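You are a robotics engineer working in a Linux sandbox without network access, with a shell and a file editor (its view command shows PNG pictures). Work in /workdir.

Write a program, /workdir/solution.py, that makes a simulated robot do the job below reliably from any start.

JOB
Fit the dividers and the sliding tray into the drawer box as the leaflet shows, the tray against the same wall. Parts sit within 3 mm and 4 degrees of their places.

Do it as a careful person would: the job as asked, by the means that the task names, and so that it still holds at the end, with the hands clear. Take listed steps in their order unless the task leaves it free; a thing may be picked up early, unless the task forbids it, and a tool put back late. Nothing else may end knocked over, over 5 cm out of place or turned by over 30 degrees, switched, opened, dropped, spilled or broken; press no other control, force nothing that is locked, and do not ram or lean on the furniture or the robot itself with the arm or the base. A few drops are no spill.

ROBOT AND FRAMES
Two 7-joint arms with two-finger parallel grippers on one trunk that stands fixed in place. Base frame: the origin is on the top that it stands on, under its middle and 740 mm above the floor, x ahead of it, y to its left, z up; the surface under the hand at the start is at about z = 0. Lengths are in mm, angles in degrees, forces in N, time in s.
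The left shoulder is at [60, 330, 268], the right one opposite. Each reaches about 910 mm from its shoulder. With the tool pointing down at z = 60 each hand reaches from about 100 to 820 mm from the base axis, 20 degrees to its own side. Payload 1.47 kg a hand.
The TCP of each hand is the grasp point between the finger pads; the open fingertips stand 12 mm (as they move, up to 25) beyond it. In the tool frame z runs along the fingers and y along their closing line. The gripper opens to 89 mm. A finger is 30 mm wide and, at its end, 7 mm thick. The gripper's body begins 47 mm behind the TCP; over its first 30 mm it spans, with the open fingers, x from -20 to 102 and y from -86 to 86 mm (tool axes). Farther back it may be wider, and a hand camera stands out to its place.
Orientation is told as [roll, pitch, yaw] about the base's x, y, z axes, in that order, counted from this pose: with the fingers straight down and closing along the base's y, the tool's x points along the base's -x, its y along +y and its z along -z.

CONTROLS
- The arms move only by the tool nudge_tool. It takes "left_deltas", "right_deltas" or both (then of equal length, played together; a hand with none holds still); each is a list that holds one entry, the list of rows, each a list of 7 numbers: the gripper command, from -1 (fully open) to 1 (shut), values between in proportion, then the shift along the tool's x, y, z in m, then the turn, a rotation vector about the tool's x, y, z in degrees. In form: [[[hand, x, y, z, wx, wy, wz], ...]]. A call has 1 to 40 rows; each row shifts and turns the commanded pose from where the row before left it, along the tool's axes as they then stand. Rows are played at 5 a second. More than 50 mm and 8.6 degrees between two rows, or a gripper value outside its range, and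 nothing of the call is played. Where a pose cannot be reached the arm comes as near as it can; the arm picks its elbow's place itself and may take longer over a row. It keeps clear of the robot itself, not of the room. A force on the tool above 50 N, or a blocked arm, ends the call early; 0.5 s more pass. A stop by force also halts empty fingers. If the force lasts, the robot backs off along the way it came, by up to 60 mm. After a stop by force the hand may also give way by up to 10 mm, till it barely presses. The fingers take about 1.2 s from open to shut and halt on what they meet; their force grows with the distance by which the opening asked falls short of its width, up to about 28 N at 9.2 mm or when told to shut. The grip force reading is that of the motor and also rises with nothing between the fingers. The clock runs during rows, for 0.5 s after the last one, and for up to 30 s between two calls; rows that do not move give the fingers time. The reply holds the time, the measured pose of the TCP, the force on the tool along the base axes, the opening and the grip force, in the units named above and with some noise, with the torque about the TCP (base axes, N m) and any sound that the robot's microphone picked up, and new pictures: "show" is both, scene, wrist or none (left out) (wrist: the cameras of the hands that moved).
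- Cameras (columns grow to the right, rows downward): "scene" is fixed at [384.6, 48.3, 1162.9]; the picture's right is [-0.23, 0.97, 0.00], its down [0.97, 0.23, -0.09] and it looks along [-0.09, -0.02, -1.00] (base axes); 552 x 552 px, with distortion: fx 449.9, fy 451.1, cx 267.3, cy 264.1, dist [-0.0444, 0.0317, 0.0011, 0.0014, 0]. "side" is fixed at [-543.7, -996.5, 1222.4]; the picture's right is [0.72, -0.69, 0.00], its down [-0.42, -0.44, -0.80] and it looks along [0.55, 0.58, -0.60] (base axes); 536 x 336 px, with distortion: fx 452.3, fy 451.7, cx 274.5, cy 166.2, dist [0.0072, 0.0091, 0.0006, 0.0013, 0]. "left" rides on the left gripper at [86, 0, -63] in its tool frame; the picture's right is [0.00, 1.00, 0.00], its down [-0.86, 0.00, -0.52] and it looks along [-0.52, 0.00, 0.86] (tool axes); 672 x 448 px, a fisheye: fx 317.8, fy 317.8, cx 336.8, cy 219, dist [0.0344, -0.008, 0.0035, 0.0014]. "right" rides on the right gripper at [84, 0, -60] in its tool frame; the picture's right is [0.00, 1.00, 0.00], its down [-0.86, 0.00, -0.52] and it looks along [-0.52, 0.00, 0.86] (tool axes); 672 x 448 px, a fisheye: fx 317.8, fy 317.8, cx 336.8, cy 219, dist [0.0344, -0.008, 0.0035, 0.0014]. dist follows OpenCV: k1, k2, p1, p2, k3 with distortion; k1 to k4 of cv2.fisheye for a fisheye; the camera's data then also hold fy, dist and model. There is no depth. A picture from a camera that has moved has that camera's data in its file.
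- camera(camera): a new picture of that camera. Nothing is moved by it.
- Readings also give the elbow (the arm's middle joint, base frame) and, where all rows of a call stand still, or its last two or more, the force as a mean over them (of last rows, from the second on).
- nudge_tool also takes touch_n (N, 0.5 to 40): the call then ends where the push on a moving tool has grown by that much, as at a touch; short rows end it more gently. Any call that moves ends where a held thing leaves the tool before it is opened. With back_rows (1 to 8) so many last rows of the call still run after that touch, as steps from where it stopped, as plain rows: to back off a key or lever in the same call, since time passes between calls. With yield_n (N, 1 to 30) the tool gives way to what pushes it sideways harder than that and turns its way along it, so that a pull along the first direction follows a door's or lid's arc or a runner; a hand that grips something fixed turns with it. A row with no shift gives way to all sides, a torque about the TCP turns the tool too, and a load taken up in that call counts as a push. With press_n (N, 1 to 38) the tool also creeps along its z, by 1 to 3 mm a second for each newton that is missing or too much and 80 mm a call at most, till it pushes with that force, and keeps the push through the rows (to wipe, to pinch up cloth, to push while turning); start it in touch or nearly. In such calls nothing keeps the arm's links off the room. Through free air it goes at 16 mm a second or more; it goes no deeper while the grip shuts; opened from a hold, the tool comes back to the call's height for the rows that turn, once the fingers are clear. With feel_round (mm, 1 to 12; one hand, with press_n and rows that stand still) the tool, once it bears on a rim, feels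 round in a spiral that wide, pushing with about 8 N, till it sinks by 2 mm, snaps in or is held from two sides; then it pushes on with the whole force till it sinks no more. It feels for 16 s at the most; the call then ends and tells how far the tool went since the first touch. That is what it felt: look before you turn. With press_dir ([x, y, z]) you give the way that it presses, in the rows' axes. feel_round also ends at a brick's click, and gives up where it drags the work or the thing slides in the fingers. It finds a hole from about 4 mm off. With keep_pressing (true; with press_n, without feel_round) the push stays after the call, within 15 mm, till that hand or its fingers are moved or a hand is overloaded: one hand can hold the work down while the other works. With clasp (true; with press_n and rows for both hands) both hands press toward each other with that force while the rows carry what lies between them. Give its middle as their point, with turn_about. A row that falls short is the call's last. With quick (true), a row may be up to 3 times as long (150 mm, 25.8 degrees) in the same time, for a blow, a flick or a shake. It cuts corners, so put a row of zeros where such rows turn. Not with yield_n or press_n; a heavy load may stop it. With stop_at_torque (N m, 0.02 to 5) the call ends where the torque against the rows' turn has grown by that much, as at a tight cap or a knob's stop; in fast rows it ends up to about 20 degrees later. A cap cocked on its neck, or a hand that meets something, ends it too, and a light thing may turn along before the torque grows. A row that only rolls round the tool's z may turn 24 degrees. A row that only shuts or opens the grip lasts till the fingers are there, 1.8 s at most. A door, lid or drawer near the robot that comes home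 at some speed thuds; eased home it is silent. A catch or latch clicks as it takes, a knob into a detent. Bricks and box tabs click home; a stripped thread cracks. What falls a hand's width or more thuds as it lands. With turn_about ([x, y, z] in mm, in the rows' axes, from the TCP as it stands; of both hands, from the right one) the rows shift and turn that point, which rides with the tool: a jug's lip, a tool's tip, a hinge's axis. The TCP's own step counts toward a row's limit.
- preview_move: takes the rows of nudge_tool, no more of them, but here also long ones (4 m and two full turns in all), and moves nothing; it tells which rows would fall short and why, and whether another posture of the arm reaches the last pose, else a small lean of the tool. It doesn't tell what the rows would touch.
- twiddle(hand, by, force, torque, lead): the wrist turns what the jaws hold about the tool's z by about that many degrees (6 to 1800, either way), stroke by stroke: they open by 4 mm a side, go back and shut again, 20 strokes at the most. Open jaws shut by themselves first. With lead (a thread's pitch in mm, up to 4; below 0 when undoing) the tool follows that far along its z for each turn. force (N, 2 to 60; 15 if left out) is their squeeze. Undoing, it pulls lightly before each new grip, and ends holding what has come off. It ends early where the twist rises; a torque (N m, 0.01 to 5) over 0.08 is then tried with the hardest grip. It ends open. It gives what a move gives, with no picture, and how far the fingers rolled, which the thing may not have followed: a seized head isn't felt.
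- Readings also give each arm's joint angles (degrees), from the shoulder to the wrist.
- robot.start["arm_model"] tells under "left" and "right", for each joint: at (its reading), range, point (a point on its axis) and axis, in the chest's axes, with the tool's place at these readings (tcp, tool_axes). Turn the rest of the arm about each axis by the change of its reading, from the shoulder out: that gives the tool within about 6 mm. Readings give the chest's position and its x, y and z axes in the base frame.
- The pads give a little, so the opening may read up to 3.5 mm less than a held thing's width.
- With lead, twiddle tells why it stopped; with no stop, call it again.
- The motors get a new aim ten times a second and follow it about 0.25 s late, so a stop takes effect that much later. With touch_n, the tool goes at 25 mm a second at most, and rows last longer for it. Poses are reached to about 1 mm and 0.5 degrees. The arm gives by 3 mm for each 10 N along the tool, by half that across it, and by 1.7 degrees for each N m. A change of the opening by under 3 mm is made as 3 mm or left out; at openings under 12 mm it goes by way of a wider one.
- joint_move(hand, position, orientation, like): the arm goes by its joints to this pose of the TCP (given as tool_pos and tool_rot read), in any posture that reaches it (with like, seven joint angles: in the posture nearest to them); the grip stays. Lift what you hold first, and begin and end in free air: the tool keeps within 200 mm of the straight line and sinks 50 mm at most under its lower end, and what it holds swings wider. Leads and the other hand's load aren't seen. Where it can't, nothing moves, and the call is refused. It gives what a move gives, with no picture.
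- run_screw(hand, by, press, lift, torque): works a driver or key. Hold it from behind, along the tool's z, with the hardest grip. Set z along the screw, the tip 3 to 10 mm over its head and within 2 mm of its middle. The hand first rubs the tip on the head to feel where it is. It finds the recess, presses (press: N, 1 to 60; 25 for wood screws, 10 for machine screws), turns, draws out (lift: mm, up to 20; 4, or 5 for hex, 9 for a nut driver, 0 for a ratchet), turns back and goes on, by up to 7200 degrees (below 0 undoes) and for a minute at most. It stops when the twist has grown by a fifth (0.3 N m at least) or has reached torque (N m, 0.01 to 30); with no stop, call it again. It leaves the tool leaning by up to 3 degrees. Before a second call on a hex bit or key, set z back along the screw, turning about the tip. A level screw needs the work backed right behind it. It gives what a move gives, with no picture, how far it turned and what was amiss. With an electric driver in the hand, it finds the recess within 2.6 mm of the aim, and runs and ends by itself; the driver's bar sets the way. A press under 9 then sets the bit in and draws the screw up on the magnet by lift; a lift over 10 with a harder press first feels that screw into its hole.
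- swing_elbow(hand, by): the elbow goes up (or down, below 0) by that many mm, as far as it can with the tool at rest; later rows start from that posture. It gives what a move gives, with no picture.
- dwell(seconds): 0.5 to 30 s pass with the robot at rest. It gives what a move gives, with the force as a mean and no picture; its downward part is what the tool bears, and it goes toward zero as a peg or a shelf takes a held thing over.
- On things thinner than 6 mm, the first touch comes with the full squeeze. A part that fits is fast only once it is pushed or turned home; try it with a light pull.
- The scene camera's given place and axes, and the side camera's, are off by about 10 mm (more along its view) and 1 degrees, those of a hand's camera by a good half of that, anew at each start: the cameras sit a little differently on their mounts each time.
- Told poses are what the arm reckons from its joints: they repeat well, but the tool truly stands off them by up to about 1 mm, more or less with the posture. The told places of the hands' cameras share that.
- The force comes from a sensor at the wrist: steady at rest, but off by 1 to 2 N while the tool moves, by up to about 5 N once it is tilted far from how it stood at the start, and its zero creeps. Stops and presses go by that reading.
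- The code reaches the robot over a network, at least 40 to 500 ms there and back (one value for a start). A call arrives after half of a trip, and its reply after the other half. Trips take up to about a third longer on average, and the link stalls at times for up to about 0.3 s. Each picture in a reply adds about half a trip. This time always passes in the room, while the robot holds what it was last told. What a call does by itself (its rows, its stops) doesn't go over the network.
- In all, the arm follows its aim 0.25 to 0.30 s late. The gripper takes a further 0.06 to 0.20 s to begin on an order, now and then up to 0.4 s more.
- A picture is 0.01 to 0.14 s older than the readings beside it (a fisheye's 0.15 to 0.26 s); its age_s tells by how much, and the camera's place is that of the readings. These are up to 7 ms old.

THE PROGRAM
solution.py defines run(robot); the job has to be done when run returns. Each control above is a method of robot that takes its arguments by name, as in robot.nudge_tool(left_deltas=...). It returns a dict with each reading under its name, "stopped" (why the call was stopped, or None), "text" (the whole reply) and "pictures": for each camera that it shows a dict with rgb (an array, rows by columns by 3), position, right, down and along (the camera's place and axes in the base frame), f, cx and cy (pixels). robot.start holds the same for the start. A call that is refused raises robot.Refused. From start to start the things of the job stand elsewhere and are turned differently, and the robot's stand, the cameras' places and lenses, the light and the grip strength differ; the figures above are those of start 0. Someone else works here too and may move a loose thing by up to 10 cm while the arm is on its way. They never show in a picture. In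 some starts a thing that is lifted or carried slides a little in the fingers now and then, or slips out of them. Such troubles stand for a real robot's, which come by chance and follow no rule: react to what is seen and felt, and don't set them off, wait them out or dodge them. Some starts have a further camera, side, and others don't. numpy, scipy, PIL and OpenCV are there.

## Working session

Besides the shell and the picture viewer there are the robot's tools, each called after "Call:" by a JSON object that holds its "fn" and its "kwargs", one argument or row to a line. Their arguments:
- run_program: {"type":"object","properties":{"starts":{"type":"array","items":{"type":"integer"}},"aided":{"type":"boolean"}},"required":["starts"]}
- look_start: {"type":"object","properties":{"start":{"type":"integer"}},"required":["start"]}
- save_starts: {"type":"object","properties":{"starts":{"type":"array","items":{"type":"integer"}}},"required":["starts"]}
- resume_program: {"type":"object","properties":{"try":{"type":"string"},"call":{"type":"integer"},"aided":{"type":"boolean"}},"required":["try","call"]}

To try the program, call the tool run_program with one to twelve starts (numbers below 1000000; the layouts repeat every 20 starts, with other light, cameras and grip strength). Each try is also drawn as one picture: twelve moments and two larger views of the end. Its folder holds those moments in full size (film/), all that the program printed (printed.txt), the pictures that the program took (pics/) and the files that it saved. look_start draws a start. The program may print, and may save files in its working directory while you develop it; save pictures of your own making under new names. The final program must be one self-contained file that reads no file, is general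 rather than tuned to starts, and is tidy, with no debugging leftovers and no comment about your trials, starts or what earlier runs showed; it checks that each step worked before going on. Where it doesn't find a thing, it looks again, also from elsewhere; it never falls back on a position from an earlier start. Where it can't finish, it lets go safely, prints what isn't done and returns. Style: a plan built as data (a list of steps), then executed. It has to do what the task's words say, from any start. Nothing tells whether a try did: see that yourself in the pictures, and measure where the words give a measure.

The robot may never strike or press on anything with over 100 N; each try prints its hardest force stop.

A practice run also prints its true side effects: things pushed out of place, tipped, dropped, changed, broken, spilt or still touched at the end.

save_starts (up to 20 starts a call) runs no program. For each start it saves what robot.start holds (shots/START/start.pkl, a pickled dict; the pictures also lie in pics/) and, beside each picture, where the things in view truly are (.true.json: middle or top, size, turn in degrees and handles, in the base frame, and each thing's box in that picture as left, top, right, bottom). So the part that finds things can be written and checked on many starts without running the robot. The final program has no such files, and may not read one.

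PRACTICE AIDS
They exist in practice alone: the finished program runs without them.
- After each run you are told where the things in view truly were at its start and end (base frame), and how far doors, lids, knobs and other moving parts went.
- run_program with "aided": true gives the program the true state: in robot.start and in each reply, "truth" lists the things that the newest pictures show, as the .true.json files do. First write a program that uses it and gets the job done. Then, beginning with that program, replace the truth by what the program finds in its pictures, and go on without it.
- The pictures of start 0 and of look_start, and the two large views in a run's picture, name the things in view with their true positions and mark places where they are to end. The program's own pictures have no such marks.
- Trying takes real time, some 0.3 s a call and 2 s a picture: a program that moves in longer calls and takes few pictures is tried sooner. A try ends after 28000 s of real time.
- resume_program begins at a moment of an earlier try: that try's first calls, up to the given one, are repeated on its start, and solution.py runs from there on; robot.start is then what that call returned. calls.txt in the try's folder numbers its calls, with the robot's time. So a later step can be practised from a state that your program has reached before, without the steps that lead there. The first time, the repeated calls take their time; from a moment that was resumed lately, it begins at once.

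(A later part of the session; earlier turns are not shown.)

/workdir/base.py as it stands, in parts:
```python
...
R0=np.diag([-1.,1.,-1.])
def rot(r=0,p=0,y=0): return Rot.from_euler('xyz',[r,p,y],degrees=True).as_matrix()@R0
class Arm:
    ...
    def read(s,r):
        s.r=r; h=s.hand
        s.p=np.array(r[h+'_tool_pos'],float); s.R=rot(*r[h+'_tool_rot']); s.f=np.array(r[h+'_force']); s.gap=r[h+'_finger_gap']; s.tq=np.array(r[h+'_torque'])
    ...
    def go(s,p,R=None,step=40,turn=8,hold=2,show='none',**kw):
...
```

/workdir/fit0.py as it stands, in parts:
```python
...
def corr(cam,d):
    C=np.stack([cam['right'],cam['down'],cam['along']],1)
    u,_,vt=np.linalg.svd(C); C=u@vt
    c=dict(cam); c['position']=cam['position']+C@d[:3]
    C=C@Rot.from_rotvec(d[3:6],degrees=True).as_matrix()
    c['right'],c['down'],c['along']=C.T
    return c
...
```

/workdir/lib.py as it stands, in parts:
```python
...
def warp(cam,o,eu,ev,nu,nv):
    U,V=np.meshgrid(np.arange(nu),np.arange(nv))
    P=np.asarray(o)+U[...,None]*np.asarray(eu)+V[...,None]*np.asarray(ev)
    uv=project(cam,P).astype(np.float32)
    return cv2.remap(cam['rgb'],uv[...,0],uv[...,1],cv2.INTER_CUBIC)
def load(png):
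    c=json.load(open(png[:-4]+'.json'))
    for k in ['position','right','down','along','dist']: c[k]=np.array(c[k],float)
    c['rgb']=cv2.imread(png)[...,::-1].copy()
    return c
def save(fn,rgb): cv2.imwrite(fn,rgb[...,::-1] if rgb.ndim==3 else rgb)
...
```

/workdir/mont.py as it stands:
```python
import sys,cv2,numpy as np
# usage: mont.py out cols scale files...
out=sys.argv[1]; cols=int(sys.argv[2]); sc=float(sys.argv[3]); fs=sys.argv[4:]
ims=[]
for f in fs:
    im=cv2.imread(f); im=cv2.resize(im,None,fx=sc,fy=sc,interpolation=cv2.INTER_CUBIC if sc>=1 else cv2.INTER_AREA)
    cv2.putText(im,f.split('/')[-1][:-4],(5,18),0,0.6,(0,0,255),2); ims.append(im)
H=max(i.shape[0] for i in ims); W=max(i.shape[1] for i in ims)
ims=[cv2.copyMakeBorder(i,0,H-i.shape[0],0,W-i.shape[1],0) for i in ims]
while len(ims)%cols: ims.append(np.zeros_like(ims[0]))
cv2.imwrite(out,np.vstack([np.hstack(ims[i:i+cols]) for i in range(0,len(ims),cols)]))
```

View /workdir/tmp/a.png

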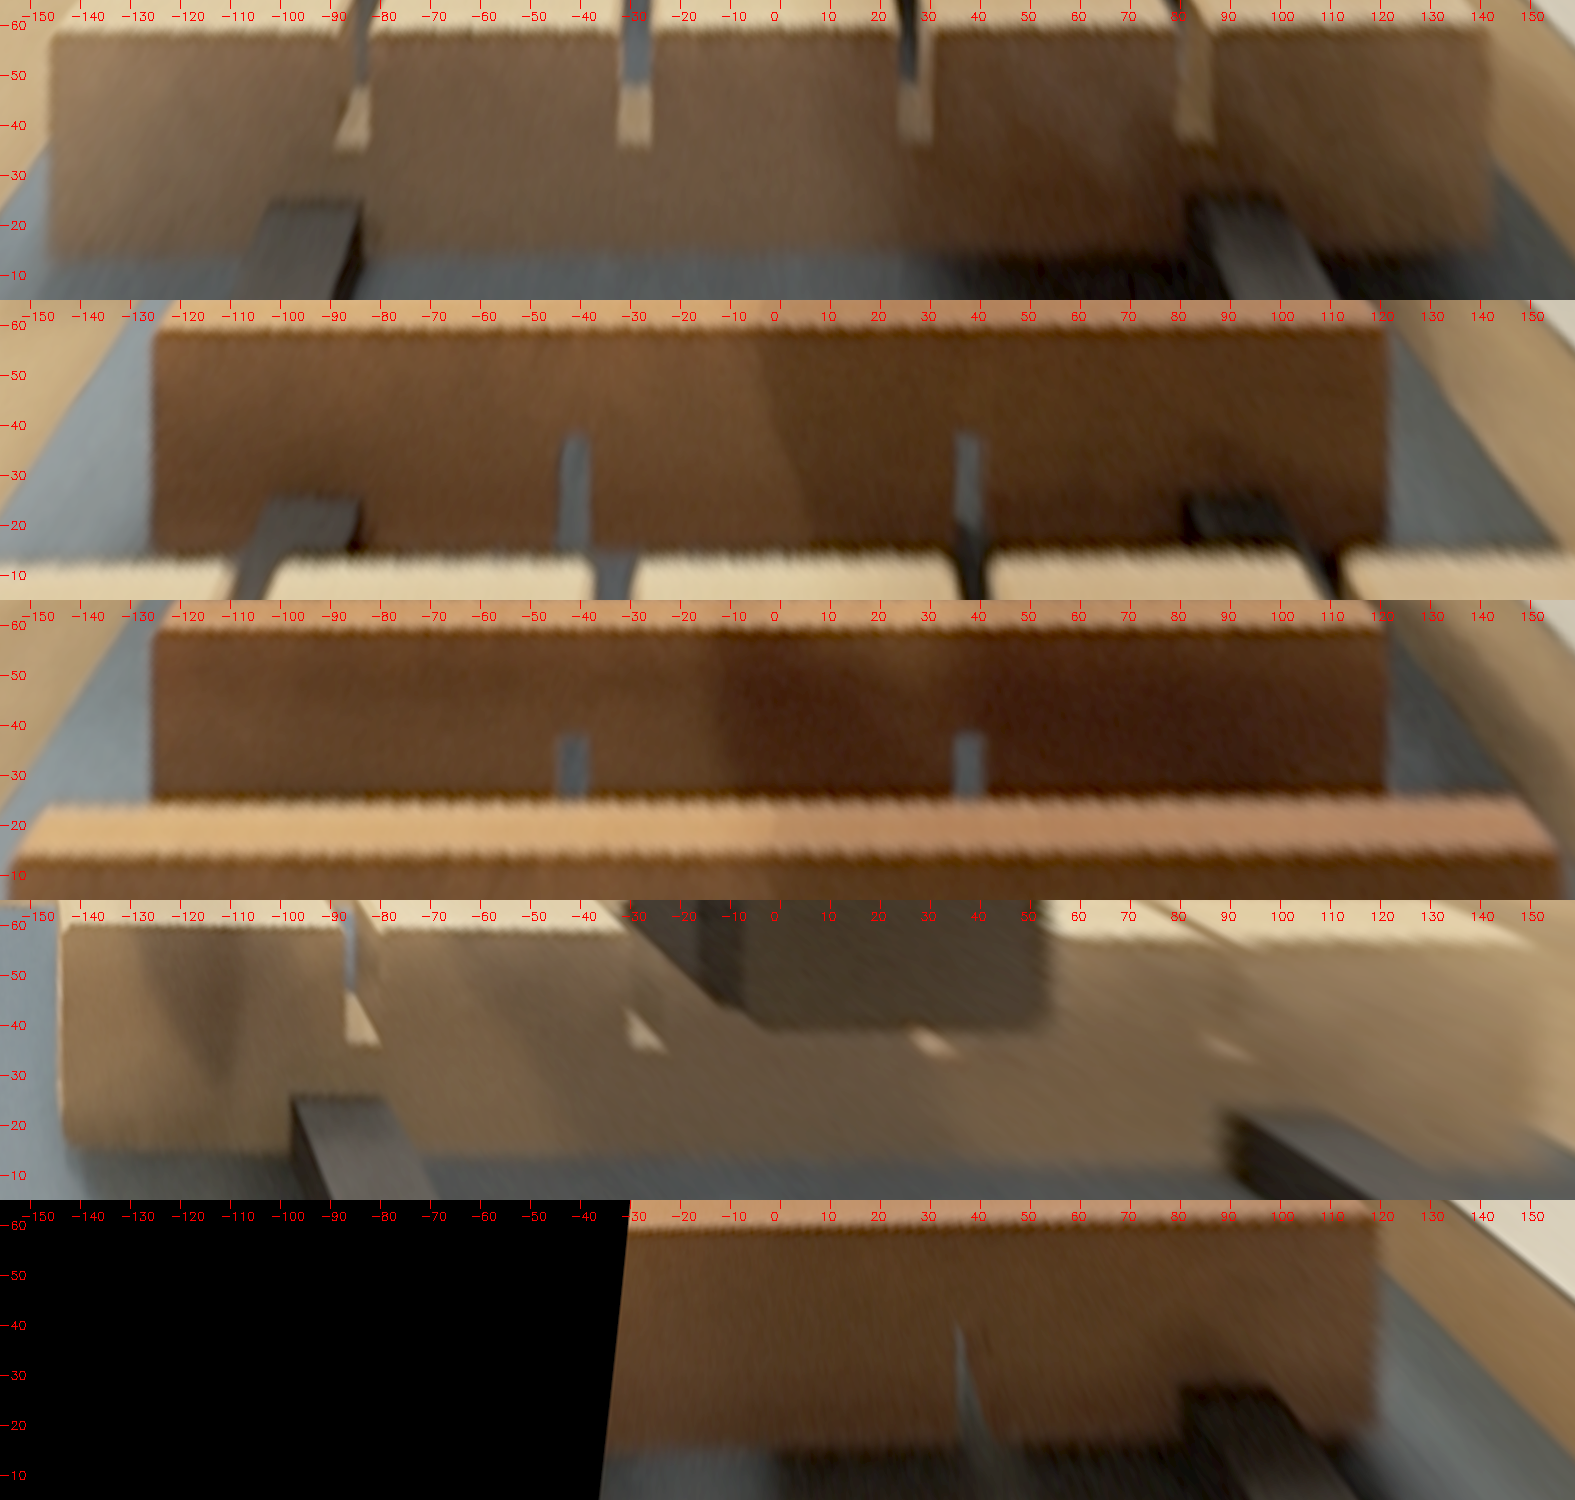

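View /workdir/tmp/b.png

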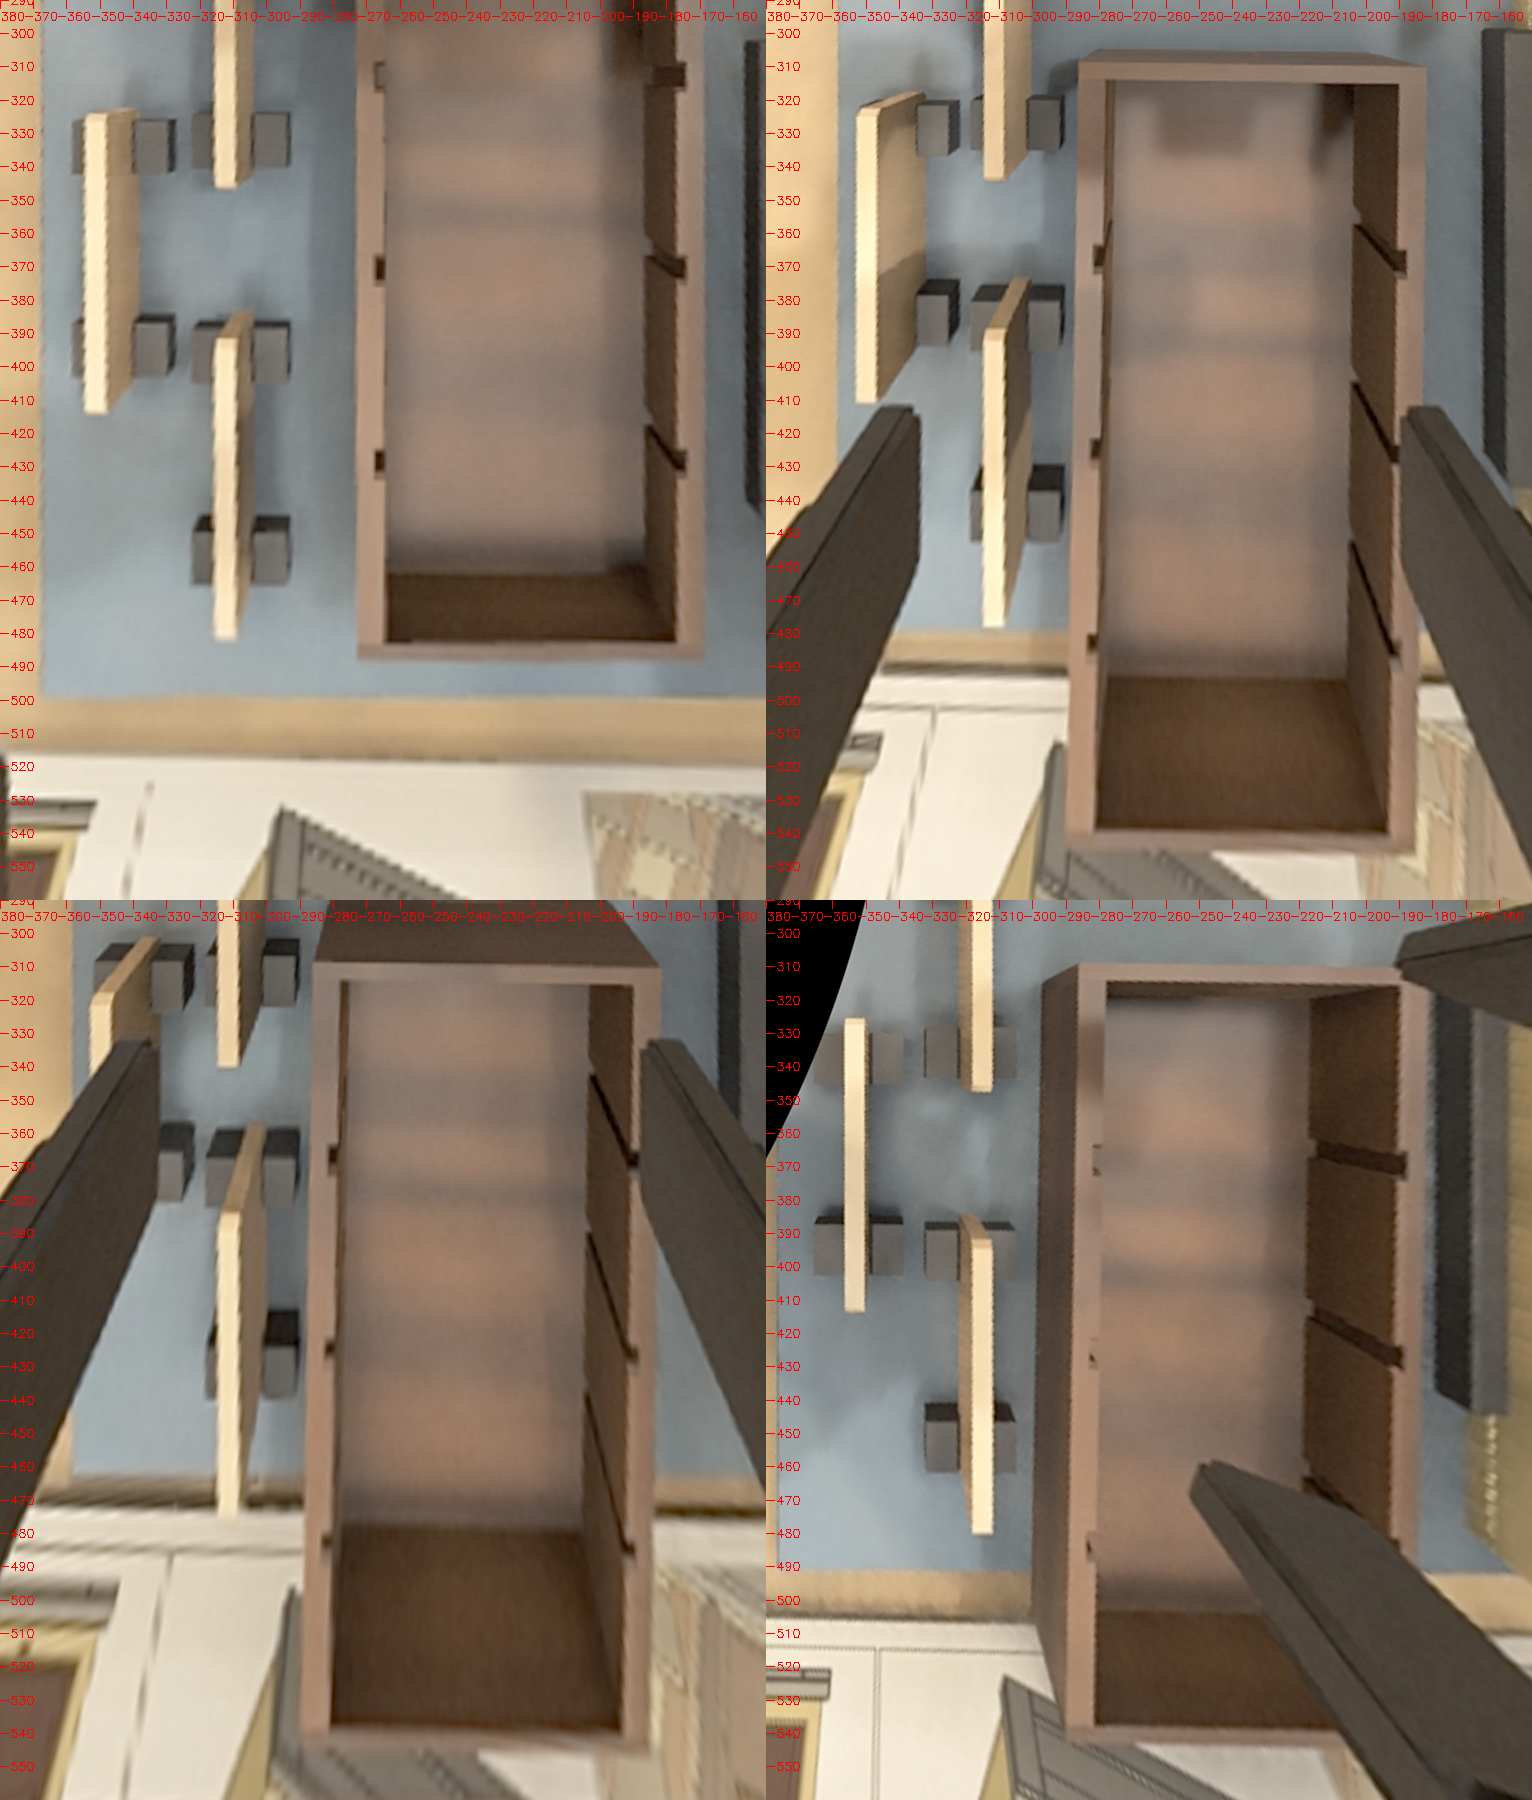

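```bash
cd /workdir; cat base.py > solution.py; cat >> solution.py <<'EOF'
def run(robot):
    L=Arm(robot,'left'); R=Arm(robot,'right')
    def hold(A,n=3,show='none'):
        r=robot.nudge_tool(**{A.hand+'_deltas':[[[A.grip,0,0,0,0,0,0]]*n]},show=show); A.read(r)
        print('  hold',A.p,r[A.hand+'_tool_rot'],A.f,A.gap,r[A.hand+'_grasp_force'],r['clock'])
    for A,s in ((L,1),(R,-1)):
        j=A.r[A.hand+'_joint angles'][6]
        d=s*(1 if j<0 else -1)
        A.go(A.p,rot(0,0,90*d)); A.go(A.p,rot(0,0,180))
    for tgt in ([371,300,200],[371,300,120],[371,24,200],[400,100,160]):
        L.go(tgt,rot(0,0,180)); hold(L); hold(L)
        L.go(tgt,rot(0,0,180)); hold(L)
        L.go(tgt,rot(0,0,180)); hold(L)
    for i in range(6):
        r=robot.nudge_tool(left_deltas=[[[-1,0.0003,0,0,0,0,0]]+[[-1,0,0,0,0,0,0]]*2]); L.read(r); print('small',L.p,r['left_tool_rot'])
    for i in range(6):
        r=robot.nudge_tool(left_deltas=[[[-1,0,0,0,0,0,0.1]]+[[-1,0,0,0,0,0,0]]*2]); L.read(r); print('smallrot',L.p,r['left_tool_rot'])
    L.go([371,100,220],rot(0,0,90))
    R.go([371,-130,260],rot(0,0,90))
    R.go([371,-110,260],rot(45,0,0)@R0@rot(0,0,90),show='wrist')
    for g in (-1,0,0.4,0.86,1):
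        L.grip=g; hold(L,8); robot.camera(camera='right'); robot.camera(camera='left')
    L.grip=0.86
    L.go([371,100,220],rot(0,0,180),hold=6);robot.camera(camera='right')
EOF
```

```text
(no output)
```

Call:
{"fn": "run_program", "kwargs": {
  "starts": [1],
  "aided": true
}}

```text
start 1: the program ran to its end; ended at 104 s after 64 calls; force stops 0; side effects: none; picture: runs/003_start1/film.png
truly, at the start (base frame, mm): long divider middle [371.0, 293.0, 35.0], turned 0.0 degrees; long divider middle [371.0, 401.0, 35.0], turned 0.0 degrees; cross divider middle [371.0, 221.0, 35.0], turned 0.0 degrees; cross divider middle [371.0, 257.0, 35.0], turned 0.0 degrees; cross divider middle [371.0, 329.0, 35.0], turned 0.0 degrees; cross divider middle [371.0, 365.0, 35.0], turned 0.0 degrees; sliding tray middle [371.0, -221.0, 30.0], turned -90.0 degrees; tray divider middle [301.0, -314.0, 27.0], turned 0.0 degrees; tray divider middle [441.0, -314.0, 27.0], turned 0.0 degrees; tray divider middle [371.0, -354.0, 27.0], turned 0.0 degrees; drawer box middle [371.0, 24.0, 62.0], turned -90.0 degrees; drawer kit board middle [371.0, 24.0, 13.0], turned -90.0 degrees; carton leaflet middle [676.0, 195.0, 133.0], turned 90.0 degrees; drawer leaflet middle [654.0, -298.0, 133.0], turned -91.0 degrees
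truly, at the end (base frame, mm): long divider middle [371.0, 293.0, 35.0], turned 0.0 degrees; long divider middle [371.0, 401.0, 35.0], turned 0.0 degrees; cross divider middle [371.0, 221.0, 35.0], turned 0.0 degrees; cross divider middle [371.0, 257.0, 35.0], turned 0.0 degrees; cross divider middle [371.0, 329.0, 35.0], turned 0.0 degrees; cross divider middle [371.0, 365.0, 35.0], turned 0.0 degrees; sliding tray middle [371.0, -221.0, 30.0], turned -90.0 degrees; tray divider middle [301.0, -314.0, 27.0], turned 0.0 degrees; tray divider middle [441.0, -314.0, 27.0], turned 0.0 degrees; tray divider middle [371.0, -354.0, 27.0], turned 0.0 degrees; drawer box middle [371.0, 24.0, 62.0], turned -90.0 degrees; drawer kit board middle [371.0, 24.0, 13.0], turned -90.0 degrees; carton leaflet middle [676.0, 195.0, 133.0], turned 90.0 degrees; drawer leaflet middle [654.0, -298.0, 133.0], turned -91.0 degrees
]
  hold [370.7  23.7 199.8] [-0.2, -0.1, -179.9] [0.3 0.2 0.2] 88.7 0.2 45.6
left to [400 100 160] at [400.8 100.4 160.3] [0.3, -0.1, -180.0] f [ 0.6 -0.3  0.2] tq [0.04 0.09 0.01] gap 88.7 t 47.4 None [8.1, -6.8, 25.4, 135.6, 4.1, 50.5, 30.7]
  hold [400.8 100.2 160.4] [0.3, 0.0, 180.0] [ 0.6 -0.4  0.2] 88.7 0.0 48.7
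  hold [400.8 100.2 160.4] [0.3, 0.0, 180.0] [ 0.6 -0.3  0.3] 88.7 0.0 50.1
left to [400 100 160] at [399.7 100.1 159.2] [-0.2, 0.0, 180.0] f [ 0.4 -0.3  0.1] tq [0.05 0.06 0.  ] gap 88.7 t 51.5 None [8.1, -6.7, 25.6, 135.6, 3.5, 50.6, 31.3]
  hold [399.7 100.1 159.2] [-0.2, 0.0, 180.0] [ 0.5 -0.3  0.2] 88.7 0.0 52.8
left to [400 100 160] at [400.  100.3 160.4] [-0.2, 0.0, 180.0] f [ 0.2 -0.2  0. ] tq [0.02 0.04 0.  ] gap 88.7 t 54.2 None [8.1, -6.8, 25.6, 135.5, 3.6, 50.8, 31.3]
  hold [399.9 100.3 160.3] [-0.2, 0.0, 180.0] [ 0.3  0.  -0.2] 88.7 0.1 55.6
small [399.9 100.3 160.3] [-0.2, 0.0, 180.0]
small [401.  100.3 160.1] [-0.2, 0.0, -180.0]
small [401.  100.3 160.1] [-0.2, 0.0, 180.0]
small [401.  100.3 160.1] [-0.2, 0.0, 180.0]
small [402.1 100.2 160.6] [-0.2, 0.0, -180.0]
small [402.  100.2 160.6] [-0.2, 0.0, 180.0]
smallrot [402.1 100.  160.6] [0.1, 0.0, 179.7]
smallrot [402.1 100.  160.6] [0.1, 0.0, 179.7]
smallrot [402.1 100.  160.6] [0.1, 0.0, 179.7]
smallrot [402.1 100.  160.6] [0.1, 0.0, 179.7]
smallrot [402.1 100.  160.5] [0.1, 0.0, 179.2]
smallrot [402.1 100.  160.5] [0.1, 0.0, 179.2]
left to [371 100 220] at [370.5  99.8 220.1] [-0.2, 0.1, 90.0] f [ 0.1 -0.3  0.3] tq [0.04 0.01 0.  ] gap 88.7 t 75.9 None [19.0, -16.2, 16.4, 134.4, 5.1, 61.1, -57.8]
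right to [ 371 -130  260] at [ 371.2 -129.6  259.6] [0.1, 0.1, 90.1] f [-0.1 -0.4  0.4] tq [ 0.06 -0.02  0.  ] gap 88.7 t 79.5 None [19.7, -20.8, 11.5, 132.0, 4.3, 68.6, 118.8]
right to [ 371 -110  260] at [ 371.9 -110.8  260.4] [-0.1, -45.3, 89.7] f [-2.5 -1.3 -0.3] tq [ 0.2  -0.28 -0.26] gap 88.7 t 81.9 None [27.9, -29.2, -12.3, 149.0, 47.2, 54.9, 80.1]
  hold [370.5  99.8 220.1] [-0.2, 0.1, 90.0] [ 0.  -0.1  0.3] 88.7 0.1 84.4
  hold [370.5  99.8 220. ] [-0.2, 0.1, 90.0] [0.2 0.1 0.3] 44.0 0.0 88.2
  hold [370.5  99.8 220. ] [-0.2, 0.1, 90.0] [0.2 0.  0.2] 27.2 0.0 91.7
  hold [370.5  99.8 219.9] [-0.2, 0.1, 90.0] [ 0.2 -0.2  0.3] 6.5 0.1 95.2
  hold [370.5  99.7 219.9] [-0.2, 0.1, 90.0] [0.1 0.  0.3] 0.0 19.3 98.5
left to [371 100 220] at [370.5 100.  220.8] [0.0, 0.0, -180.0] f [ 0.6 -0.1  0.2] tq [0.02 0.08 0.  ] gap 6.0 t 103.6 None [5.2, -17.7, 29.0, 134.0, 9.6, 62.0, 28.5]
```

```bash
cd /workdir; head -38 runs/003_start1/printed.txt; ls runs/003_start1/pics | grep png
```

```text
left to [390.9 247.5 306.3] at [391.2 247.3 305.9] [0.0, 0.0, 90.1] f [ 0.5 -0.2  0.3] tq [0.04 0.07 0.  ] gap 88.7 t 3.5 None [17.8, -26.9, -3.0, 129.7, -1.4, 77.3, -74.5]
left to [391.2 247.3 305.9] at [391.4 247.8 306.1] [0.2, -0.1, 179.8] f [ 0.  -0.3  0.4] tq [ 0.05  0.   -0.01] gap 88.7 t 7.1 None [0.9, -27.4, 10.3, 129.6, 5.0, 77.5, 8.8]
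right to [ 371.1 -125.5  322.4] at [ 371.  -125.6  322.1] [0.0, 0.0, -90.1] f [0.1 0.  0.2] tq [0.   0.01 0.  ] gap 88.7 t 10.7 None [46.0, -21.2, -10.4, 122.2, -3.9, 78.7, -52.9]
right to [ 371.  -125.6  322.1] at [ 370.9 -125.6  321.9] [0.0, 0.0, -180.0] f [ 0.  -0.1  0.1] tq [0.03 0.   0.  ] gap 88.7 t 14.3 None [32.8, -20.8, 0.4, 122.2, 0.2, 78.6, 33.1]
left to [371 300 200] at [370.1 300.6 200.2] [-0.3, 0.1, -179.7] f [0.  0.1 0.2] tq [-0.01  0.    0.  ] gap 88.7 t 16.0 None [-1.2, -30.1, 6.3, 149.4, 3.3, 60.5, 2.9]
  hold [370.2 300.4 200.3] [-0.3, 0.1, -179.8] [-0.1  0.1  0.4] 88.7 0.0 17.4
  hold [370.2 300.4 200.3] [-0.3, 0.1, -179.8] [0.  0.1 0.4] 88.7 0.0 18.8
left to [371 300 200] at [371.4 299.2 200.1] [0.2, 0.1, 179.8] f [ 0.  -0.2  0.1] tq [ 0.03 -0.01  0.  ] gap 88.7 t 20.1 None [-1.0, -29.9, 6.0, 149.2, 3.6, 60.5, 2.2]
  hold [371.3 299.2 200.1] [0.2, 0.1, 179.8] [-0.1  0.1  0.3] 88.7 0.1 21.5
left to [371 300 200] at [371.4 300.4 200.1] [0.0, 0.1, -180.0] f [0.2 0.1 0.1] tq [-0.02  0.02  0.  ] gap 88.7 t 22.9 None [-1.1, -29.9, 6.0, 149.3, 3.4, 60.4, 2.5]
  hold [371.4 300.4 200.1] [0.0, 0.1, -180.0] [0.3 0.1 0.1] 88.7 0.2 24.3
left to [371 300 120] at [370.  300.2 119.8] [-0.1, -0.2, -180.0] f [ 0.3 -0.3  0.3] tq [0.03 0.03 0.01] gap 88.7 t 26.1 None [-1.1, -21.3, 6.9, 157.3, 3.5, 44.2, 2.8]
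  hold [370.1 300.3 120. ] [-0.1, -0.2, -180.0] [0.2 0.  0.4] 88.7 0.1 27.5
  hold [370.1 300.3 120. ] [-0.1, -0.2, -180.0] [ 0.3 -0.3  0.5] 88.7 0.1 28.9
left to [371 300 120] at [371.4 300.3 119.8] [-0.1, -0.2, -180.0] f [ 0.5 -0.3  0.6] tq [0.04 0.07 0.  ] gap 88.7 t 30.2 None [-1.1, -21.0, 6.9, 157.0, 3.5, 44.1, 2.9]
  hold [371.4 300.3 119.8] [-0.1, -0.2, -180.0] [ 0.5 -0.1  0.6] 88.7 0.1 31.7
left to [371 300 120] at [371.2 300.3 119.8] [0.0, 0.3, -180.0] f [0.2 0.2 0.2] tq [-0.03  0.02  0.  ] gap 88.7 t 33.1 None [-1.0, -21.4, 6.9, 157.5, 3.6, 43.5, 2.8]
  hold [371.3 300.3 119.8] [0.0, 0.3, -180.0] [0.4 0.  0.4] 88.7 0.0 34.5
left to [371  24 200] at [370.6  23.5 200.9] [0.3, -0.1, -179.9] f [ 0.4 -0.1  0.5] tq [0.01 0.07 0.  ] gap 88.7 t 37.3 None [12.3, -5.4, 31.5, 126.8, 3.7, 57.8, 41.8]
  hold [370.7  23.8 200.9] [0.3, -0.1, -179.9] [0.5 0.1 0.2] 88.7 0.1 38.7
  hold [370.7  23.8 200.8] [0.3, -0.1, -179.9] [0.3 0.1 0.4] 88.7 0.0 40.1
left to [371  24 200] at [371.8  23.7 200. ] [-0.2, -0.1, -179.9] f [ 0.3 -0.2  0.2] tq [0.03 0.05 0.  ] gap 88.7 t 41.5 None [12.2, -4.9, 31.6, 126.4, 2.9, 58.0, 42.3]
  hold [371.8  23.8 199.9] [-0.2, -0.1, -179.9] [ 0.3 -0.5  0.1] 88.7 0.0 42.8
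left to [371  24 200] at [370.6  23.7 199.8] [-0.2, -0.1, -179.9] f [0.2 0.2 0.3] tq [-0.04  0.03  0.  ] gap 88.7 t 44.2 None [12.3, -5.1, 31.6, 126.6, 3.1, 58.0, 42.3]
  hold [370.7  23.7 199.8] [-0.2, -0.1, -179.9] [0.3 0.2 0.2] 88.7 0.2 45.6
left to [400 100 160] at [400.8 100.4 160.3] [0.3, -0.1, -180.0] f [ 0.6 -0.3  0.2] tq [0.04 0.09 0.01] gap 88.7 t 47.4 None [8.1, -6.8, 25.4, 135.6, 4.1, 50.5, 30.7]
  hold [400.8 100.2 160.4] [0.3, 0.0, 180.0] [ 0.6 -0.4  0.2] 88.7 0.0 48.7
  hold [400.8 100.2 160.4] [0.3, 0.0, 180.0] [ 0.6 -0.3  0.3] 88.7 0.0 50.1
left to [400 100 160] at [399.7 100.1 159.2] [-0.2, 0.0, 180.0] f [ 0.4 -0.3  0.1] tq [0.05 0.06 0.  ] gap 88.7 t 51.5 None [8.1, -6.7, 25.6, 135.6, 3.5, 50.6, 31.3]
  hold [399.7 100.1 159.2] [-0.2, 0.0, 180.0] [ 0.5 -0.3  0.2] 88.7 0.0 52.8
left to [400 100 160] at [400.  100.3 160.4] [-0.2, 0.0, 180.0] f [ 0.2 -0.2  0. ] tq [0.02 0.04 0.  ] gap 88.7 t 54.2 None [8.1, -6.8, 25.6, 135.5, 3.6, 50.8, 31.3]
  hold [399.9 100.3 160.3] [-0.2, 0.0, 180.0] [ 0.3  0.  -0.2] 88.7 0.1 55.6
small [399.9 100.3 160.3] [-0.2, 0.0, 180.0]
small [401.  100.3 160.1] [-0.2, 0.0, -180.0]
small [401.  100.3 160.1] [-0.2, 0.0, 180.0]
small [401.  100.3 160.1] [-0.2, 0.0, 180.0]
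small [402.1 100.2 160.6] [-0.2, 0.0, -180.0]
small [402.  100.2 160.6] [-0.2, 0.0, 180.0]
000_left.png
000_right.png
000_scene.png
000_side.png
060_right.png
062_right.png
064_left.png
066_right.png
067_left.png
070_right.png
071_left.png
073_right.png
074_left.png
077_right.png
078_left.png
080_right.png
```

```bash
cd /workdir; P=runs/003_start1/pics; python3 mont.py tmp/b.png 3 0.8 $P/062_right.png $P/070_right.png $P/073_right.png $P/080_right.png $P/071_left.png $P/074_left.png
python3 -c "
from fit0 import *
q,_=pickle.load(open('tmp/fit1.pkl','rb'))
d=np.array([q['c%d'%i] for i in range(6)])
ims=[]
for n in ['062','070','073']:
    c=corr(load(f'$P/{n}_right.png'),d)
    res=.4
    im=warp(c,[370.5-100,100-15,220+120],[res,0,0],[0,0,-res],500,400)
    im=(255*(im/255.)**.6).astype(np.uint8)
    for x in range(-100,101,20):
        u=int((100+x)/res); cv2.line(im,(u,0),(u,400),(255,0,0),1); cv2.putText(im,'%d'%x,(u-10,20),0,0.4,(255,0,0),1)
    for z in range(-40,121,20):
        v=int((120-z)/res); cv2.line(im,(0,v),(500,v),(255,0,0),1); cv2.putText(im,'%d'%z,(10,v+4),0,0.4,(255,0,0),1)
    ims.append(im)
save('tmp/a.png',np.hstack(ims))
"
```

```text
(no output)
```

View /workdir/tmp/b.png

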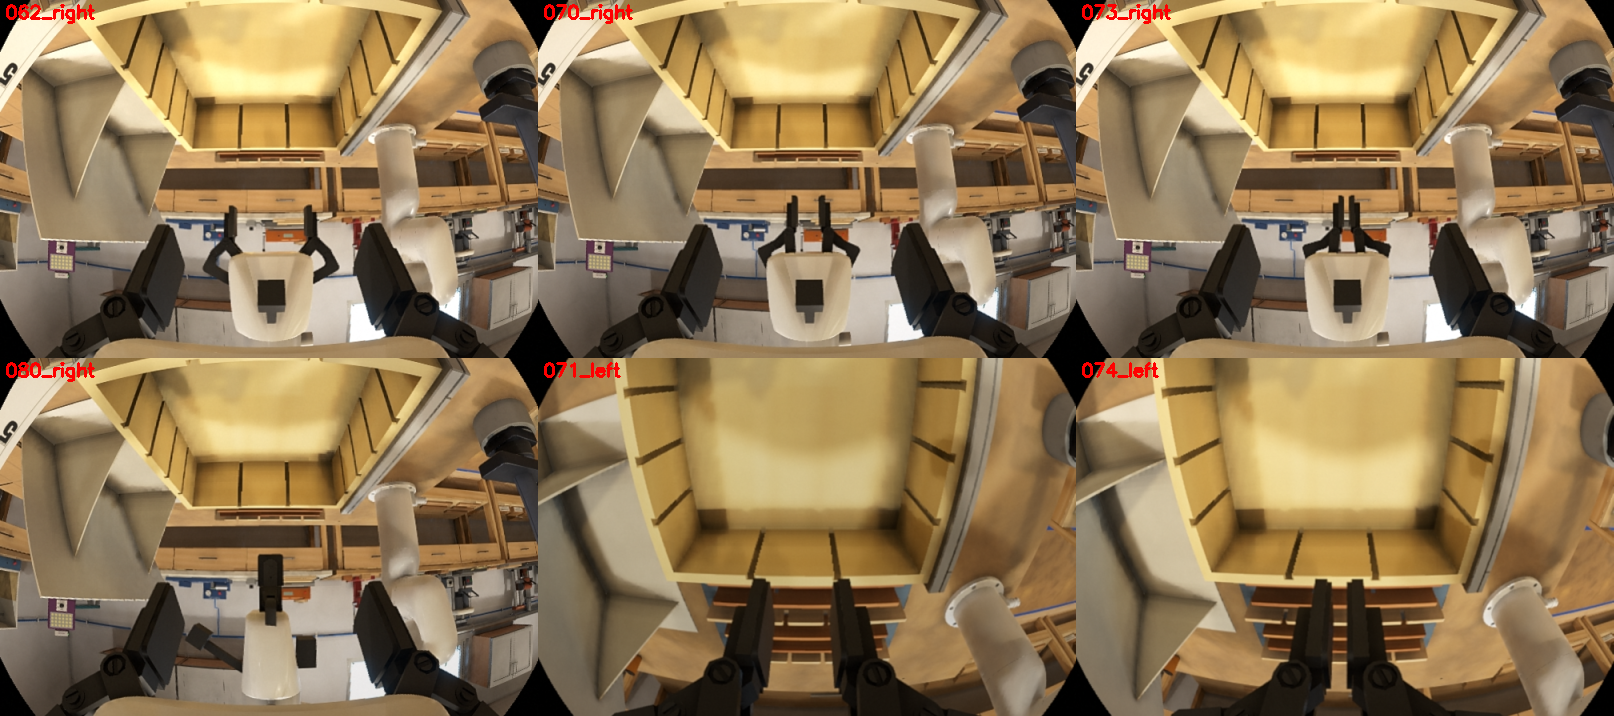

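View /workdir/tmp/a.png

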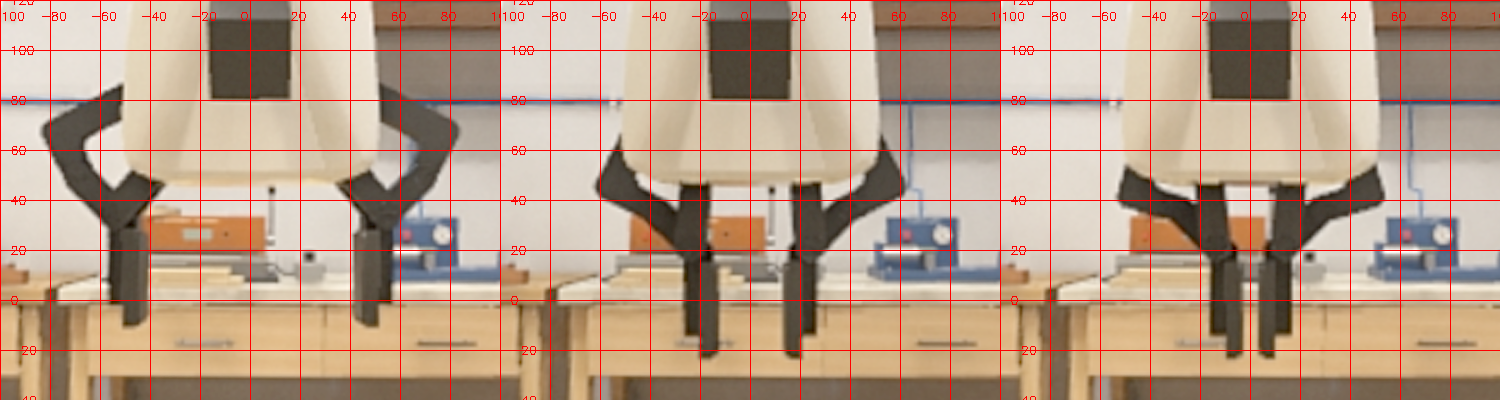

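```bash
cd /workdir; cat > base.py <<'EOF'
import numpy as np
from scipy.spatial.transform import Rotation as Rot
R0=np.diag([-1.,1.,-1.])
def rot(r=0,p=0,y=0): return Rot.from_euler('xyz',[r,p,y],degrees=True).as_matrix()@R0
def rv(R): return Rot.from_matrix(R).as_rotvec(degrees=True)
def ex(v): return Rot.from_rotvec(v,degrees=True).as_matrix()
def gcmd(mm): return float(np.clip(1-2*mm/88.8,-1,1))
class Arm:
    def __init__(s,robot,hand):
        s.robot=robot; s.hand=hand; s.grip=-1; s.read(robot.start); s.cp=s.p.copy(); s.cR=s.R.copy()
    def read(s,r):
        s.r=r; h=s.hand
        s.p=np.array(r[h+'_tool_pos'],float); s.R=rot(*r[h+'_tool_rot']); s.f=np.array(r[h+'_force']); s.gap=r[h+'_finger_gap']; s.tq=np.array(r[h+'_torque'])
    def rows(s,way,step=40,turn=8,hold=0):
        p,R=s.cp,s.cR; out=[]
        for q,Q in way:
            q=np.array(q,float)
            v=rv(R.T@Q)
            n=int(max(1,np.ceil(np.linalg.norm(q-p)/step),np.ceil(np.linalg.norm(v)/turn)))
            d=(q-p)/n; dR=ex(v/n)
            for i in range(n):
                out.append([float(s.grip)]+list(map(float,R.T@d/1000))+list(map(float,v/n)))
                R=R@dR
            p=q
        out+=[[float(s.grip),0,0,0,0,0,0]]*hold
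        return out
    def go(s,p=None,R=None,step=40,turn=8,hold=2,show='none',tag='',**kw):
        R=s.cR if R is None else R; p=s.cp if p is None else np.array(p,float)
        rows=s.rows([(p,R)],step,turn,hold)
        while rows:
            r=s.robot.nudge_tool(**{s.hand+'_deltas':[rows[:40]]},show=show if len(rows)<=40 else 'none',**kw); rows=rows[40:]
            s.read(r)
            if r['stopped']: break
        s.cp,s.cR=p,R
        print(tag,s.hand[0],'to',np.round(p,1),'err',np.round(s.p-p,1),np.round(rv(s.R@R.T),2),'f',s.f,'tq',s.tq,'gap',s.gap,'t',r['clock'],r['stopped'] or '', [l for l in r['text'].split('\n') if 'sound' in l or 'hear' in l] or '')
        if r['stopped']: s.cp,s.cR=s.p.copy(),s.R.copy()
        return r
    def settle(s,p,R,tol=.4,atol=.15,n=5):
        p=np.array(p,float)
        for i in range(n):
            e=p-s.p; a=rv(R@s.R.T)
            if np.abs(e[:2]).max()<tol and abs(a[2])<atol and np.abs(a[:2]).max()<.3: break
            s.go(s.cp+.6*e,ex(.6*a)@s.cR,tag='  settle')
        print('  settled',np.round(s.p-p,1),np.round(rv(s.R@R.T),2))
    def hand_to(s,mm,hold=3,show='none'):
        s.grip=gcmd(mm); return s.go(hold=hold,show=show,tag='grip')
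def show_truth(r,near):
    for t in r.get('truth',[]):
        if np.linalg.norm(np.array(t['centre'])-near)<60 and 'board' not in t['name'] and 'box' not in t['name']: print('    TRUE',t['name'],t['centre'],t['yaw'],t['tilt'],t['foot_top_z'])
EOF
cat base.py > solution.py; cat >> solution.py <<'EOF'
def run(robot):
    L=Arm(robot,'left'); R=Arm(robot,'right')
    T=robot.start['truth']
    if isinstance(T,dict): print(T.keys())
    get=lambda n:[np.array(t['centre']) for t in T if t['name']==n]
    box=get('drawer box')[0]+[9.5,0,0]
    for A,s in ((L,1),(R,-1)):
        j=A.r[A.hand+'_joint angles'][6]
        d=s*(1 if j<0 else -1)
        A.go(None,rot(0,0,90*d)); A.go(None,rot(0,0,180))
    R.go([330,-420,300])
    def divider(src,dst,yaw,g):
        z=57+25-g
        L.grip=gcmd(20 if g>12 else 14)
        L.go([src[0],src[1],190],rot(0,0,180))
        L.go([src[0],src[1],90],show='wrist')
        L.settle([src[0],src[1],90],rot(0,0,180))
        r=L.go(L.cp+[0,0,z-90],step=5,touch_n=4)
        L.hand_to(0,4,show='wrist')
        dz=L.p[2]-12; off=src[0]-L.p[0]
        L.go(L.cp+[0,0,25],step=8)
        L.go([src[0],src[1],125+dz],show='wrist'); show_truth(L.r,L.p-[0,0,dz-22])
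        Rt=rot(0,0,yaw); d=np.array([dst[0],dst[1],0])-Rt[:,0]*off
        L.go(d+[0,0,125+dz],Rt)
        L.go(d+[0,0,111+dz],Rt)
        L.settle(d+[0,0,111+dz],Rt)
        L.go(show='both'); show_truth(L.r,L.p-[0,0,dz-22])
        for k in range(4):
            r=L.go(L.cp+[0,0,-3],step=1.5,touch_n=4,tag='enter')
            if r['stopped']: break
        else:
            r=L.go([L.cp[0],L.cp[1],dz+10],step=4,touch_n=8,tag='down')
        print('bottom at',L.p[2]-dz)
        L.go(show='both'); show_truth(L.r,L.p-[0,0,dz-22])
        L.hand_to(14)
        L.go([L.cp[0],L.cp[1],190],show='wrist'); show_truth(L.r,np.array([*dst[:2],50]))
    for src,dx in zip(sorted(get('long divider'),key=lambda c:c[1]),(-40,40)):
        divider(src,box+[dx,0,0],90,20)
    cs=sorted(get('cross divider'),key=lambda c:-c[1])
    for src,dy,g in zip(cs,(-28,28,-84,84),(20,20,20,8)):
        divider(src,box+[0,dy,0],180,g)
EOF
```

```text
(no output)
```

Call:
{"fn": "run_program", "kwargs": {
  "starts": [1],
  "aided": true
}}

```text
start 1: the program ran to its end; ended at 276 s after 137 calls; force stops 0; side effects: none; picture: runs/004_start1/film.png
truly, at the start (base frame, mm): long divider middle [371.0, 293.0, 35.0], turned 0.0 degrees; long divider middle [371.0, 401.0, 35.0], turned 0.0 degrees; cross divider middle [371.0, 221.0, 35.0], turned 0.0 degrees; cross divider middle [371.0, 257.0, 35.0], turned 0.0 degrees; cross divider middle [371.0, 329.0, 35.0], turned 0.0 degrees; cross divider middle [371.0, 365.0, 35.0], turned 0.0 degrees; sliding tray middle [371.0, -221.0, 30.0], turned -90.0 degrees; tray divider middle [301.0, -314.0, 27.0], turned 0.0 degrees; tray divider middle [441.0, -314.0, 27.0], turned 0.0 degrees; tray divider middle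 [371.0, -354.0, 27.0], turned 0.0 degrees; drawer box middle [371.0, 24.0, 62.0], turned -90.0 degrees; drawer kit board middle [371.0, 24.0, 13.0], turned -90.0 degrees; carton leaflet middle [676.0, 195.0, 133.0], turned 90.0 degrees; drawer leaflet middle [654.0, -298.0, 133.0], turned -91.0 degrees
truly, at the end (base frame, mm): long divider middle [341.0, 24.0, 43.0], turned -90.0 degrees; long divider middle [421.0, 24.0, 43.0], turned -90.0 degrees; cross divider middle [381.0, 108.0, 43.0], turned 0.0 degrees; cross divider middle [381.0, -60.0, 43.0], turned 0.0 degrees; cross divider middle [381.0, 52.0, 43.0], turned 0.0 degrees; cross divider middle [380.0, -4.0, 43.0], turned 0.0 degrees; sliding tray middle [371.0, -221.0, 30.0], turned -90.0 degrees; tray divider middle [301.0, -314.0, 27.0], turned 0.0 degrees; tray divider middle [441.0, -314.0, 27.0], turned 0.0 degrees; tray divider middle [371.0, -354.0, 27.0], turned 0.0 degrees; drawer box middle [371.0, 24.0, 62.0], turned -90.0 degrees; drawer kit board middle [371.0, 24.0, 13.0], turned -90.0 degrees; carton leaflet middle [676.0, 195.0, 133.0], turned 90.0 degrees; drawer leaflet middle [654.0, -298.0, 133.0], turned -91.0 degrees
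. ] f [-0.1 -0.1 -0.1] tq [ 0.02 -0.01  0.  ] gap 6.0 t 249.0  
 l to [380.7 108.  173.5] err [-0.7 -0.1  0.2] [ 0.1 -0.1  0. ] f [ 0.6  0.4 -0.3] tq [-0.06  0.08  0.  ] gap 6.0 t 250.4  
  settle l to [381.1 108.1 173.4] err [-1.  -0.3  0.4] [ 0.16 -0.16  0.  ] f [ 0.6  0.3 -0.2] tq [-0.05  0.09  0.  ] gap 6.0 t 251.8  
  settle l to [381.5 108.2 173.2] err [-0.4 -0.2  0.5] [ 0.22 -0.22  0.  ] f [-0.2  0.1 -0.5] tq [-0.01 -0.03  0.  ] gap 6.0 t 253.2  
  settle l to [381.2 108.2 173.1] err [-0.1 -0.2  0.5] [ 0.28 -0.28  0.  ] f [-0.1  0.1 -0.7] tq [-0.02 -0.02 -0.01] gap 6.0 t 254.6  
  settle l to [381.  108.2 173. ] err [-1.2 -0.1  0.5] [ 0.34 -0.34  0.  ] f [ 0.1  0.1 -0.4] tq [-0.02  0.01  0.  ] gap 6.0 t 256.0  
  settle l to [381.5 108.1 173. ] err [-0.7 -0.1  0.2] [-0.1 -0.3  0.1] f [0.3 0.  0. ] tq [-0.01  0.04  0.  ] gap 6.0 t 257.4  
  settled [ 0.1  0.  -0.3] [-0.4 -0.   0.1]
 l to [381.5 108.1 173. ] err [-0.6 -0.1  0.3] [-0.1 -0.3  0. ] f [ 0.3  0.1 -0.1] tq [-0.02  0.05  0.  ] gap 6.0 t 258.7  
    TRUE cross divider [381.0, 108.0, 133.0] 0.0 0 [111.0, 156.0]
enter l to [381.5 108.1 170. ] err [-0.6 -0.1 -0.1] [-0.1 -0.3  0. ] f [ 0.1 -0.1 -0.2] tq [ 0.02  0.01 -0.01] gap 6.0 t 260.6  
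enter l to [381.5 108.1 167. ] err [-0.2 -0.1  0.4] [-0.1 -0.3  0. ] f [0.1 0.2 0. ] tq [-0.03  0.    0.  ] gap 6.0 t 262.2  
enter l to [381.5 108.1 164. ] err [-0.6  0.2 -0. ] [-0.1 -0.3  0. ] f [-0.2  0.2 -0.6] tq [-0.03 -0.03  0.  ] gap 6.0 t 263.8  
enter l to [381.5 108.1 161. ] err [-0.6  0.1  0.1] [-0.1 -0.3  0. ] f [ 0.1 -0.3 -0.4] tq [0.04 0.01 0.  ] gap 6.0 t 265.4  
down l to [381.5 108.1  72.5] err [-0.6 -0.  10. ] [-0.1 -0.4  0. ] f [-0.4 -0.3  1.8] tq [0.07 0.18 0.01] gap 6.0 t 270.7 stopped in row 23 (left hand): the force on the tool changed by as much as was asked; the commanded pose now lies on the row's line, as far along as the tool got 
bottom at 20.0
 l to [380.9 108.1  82.5] err [0. 0. 0.] [0. 0. 0.] f [ 0.  -0.1  0.4] tq [ 0.04 -0.03 -0.02] gap 6.0 t 272.1  
    TRUE cross divider [381.0, 108.0, 43.0] 0.0 0 [20.0, 65.0]
    TRUE cross divider [381.0, 52.0, 43.0] 0.0 0 [20.0, 65.0]
grip l to [380.9 108.1  82.5] err [0. 0. 0.] [0. 0. 0.] f [ 0.1 -0.5  0.2] tq [0.07 0.01 0.  ] gap 13.9 t 274.1  
 l to [380.9 108.1 190. ] err [ 0.2 -0.4  0. ] [-0.   0.2  0.1] f [ 0.3 -0.3 -0.2] tq [0.04 0.05 0.  ] gap 13.9 t 275.9  
    TRUE cross divider [381.0, 108.0, 43.0] 0.0 0 [20.0, 65.0]
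    TRUE cross divider [381.0, 52.0, 43.0] 0.0 0 [20.0, 65.0]
```

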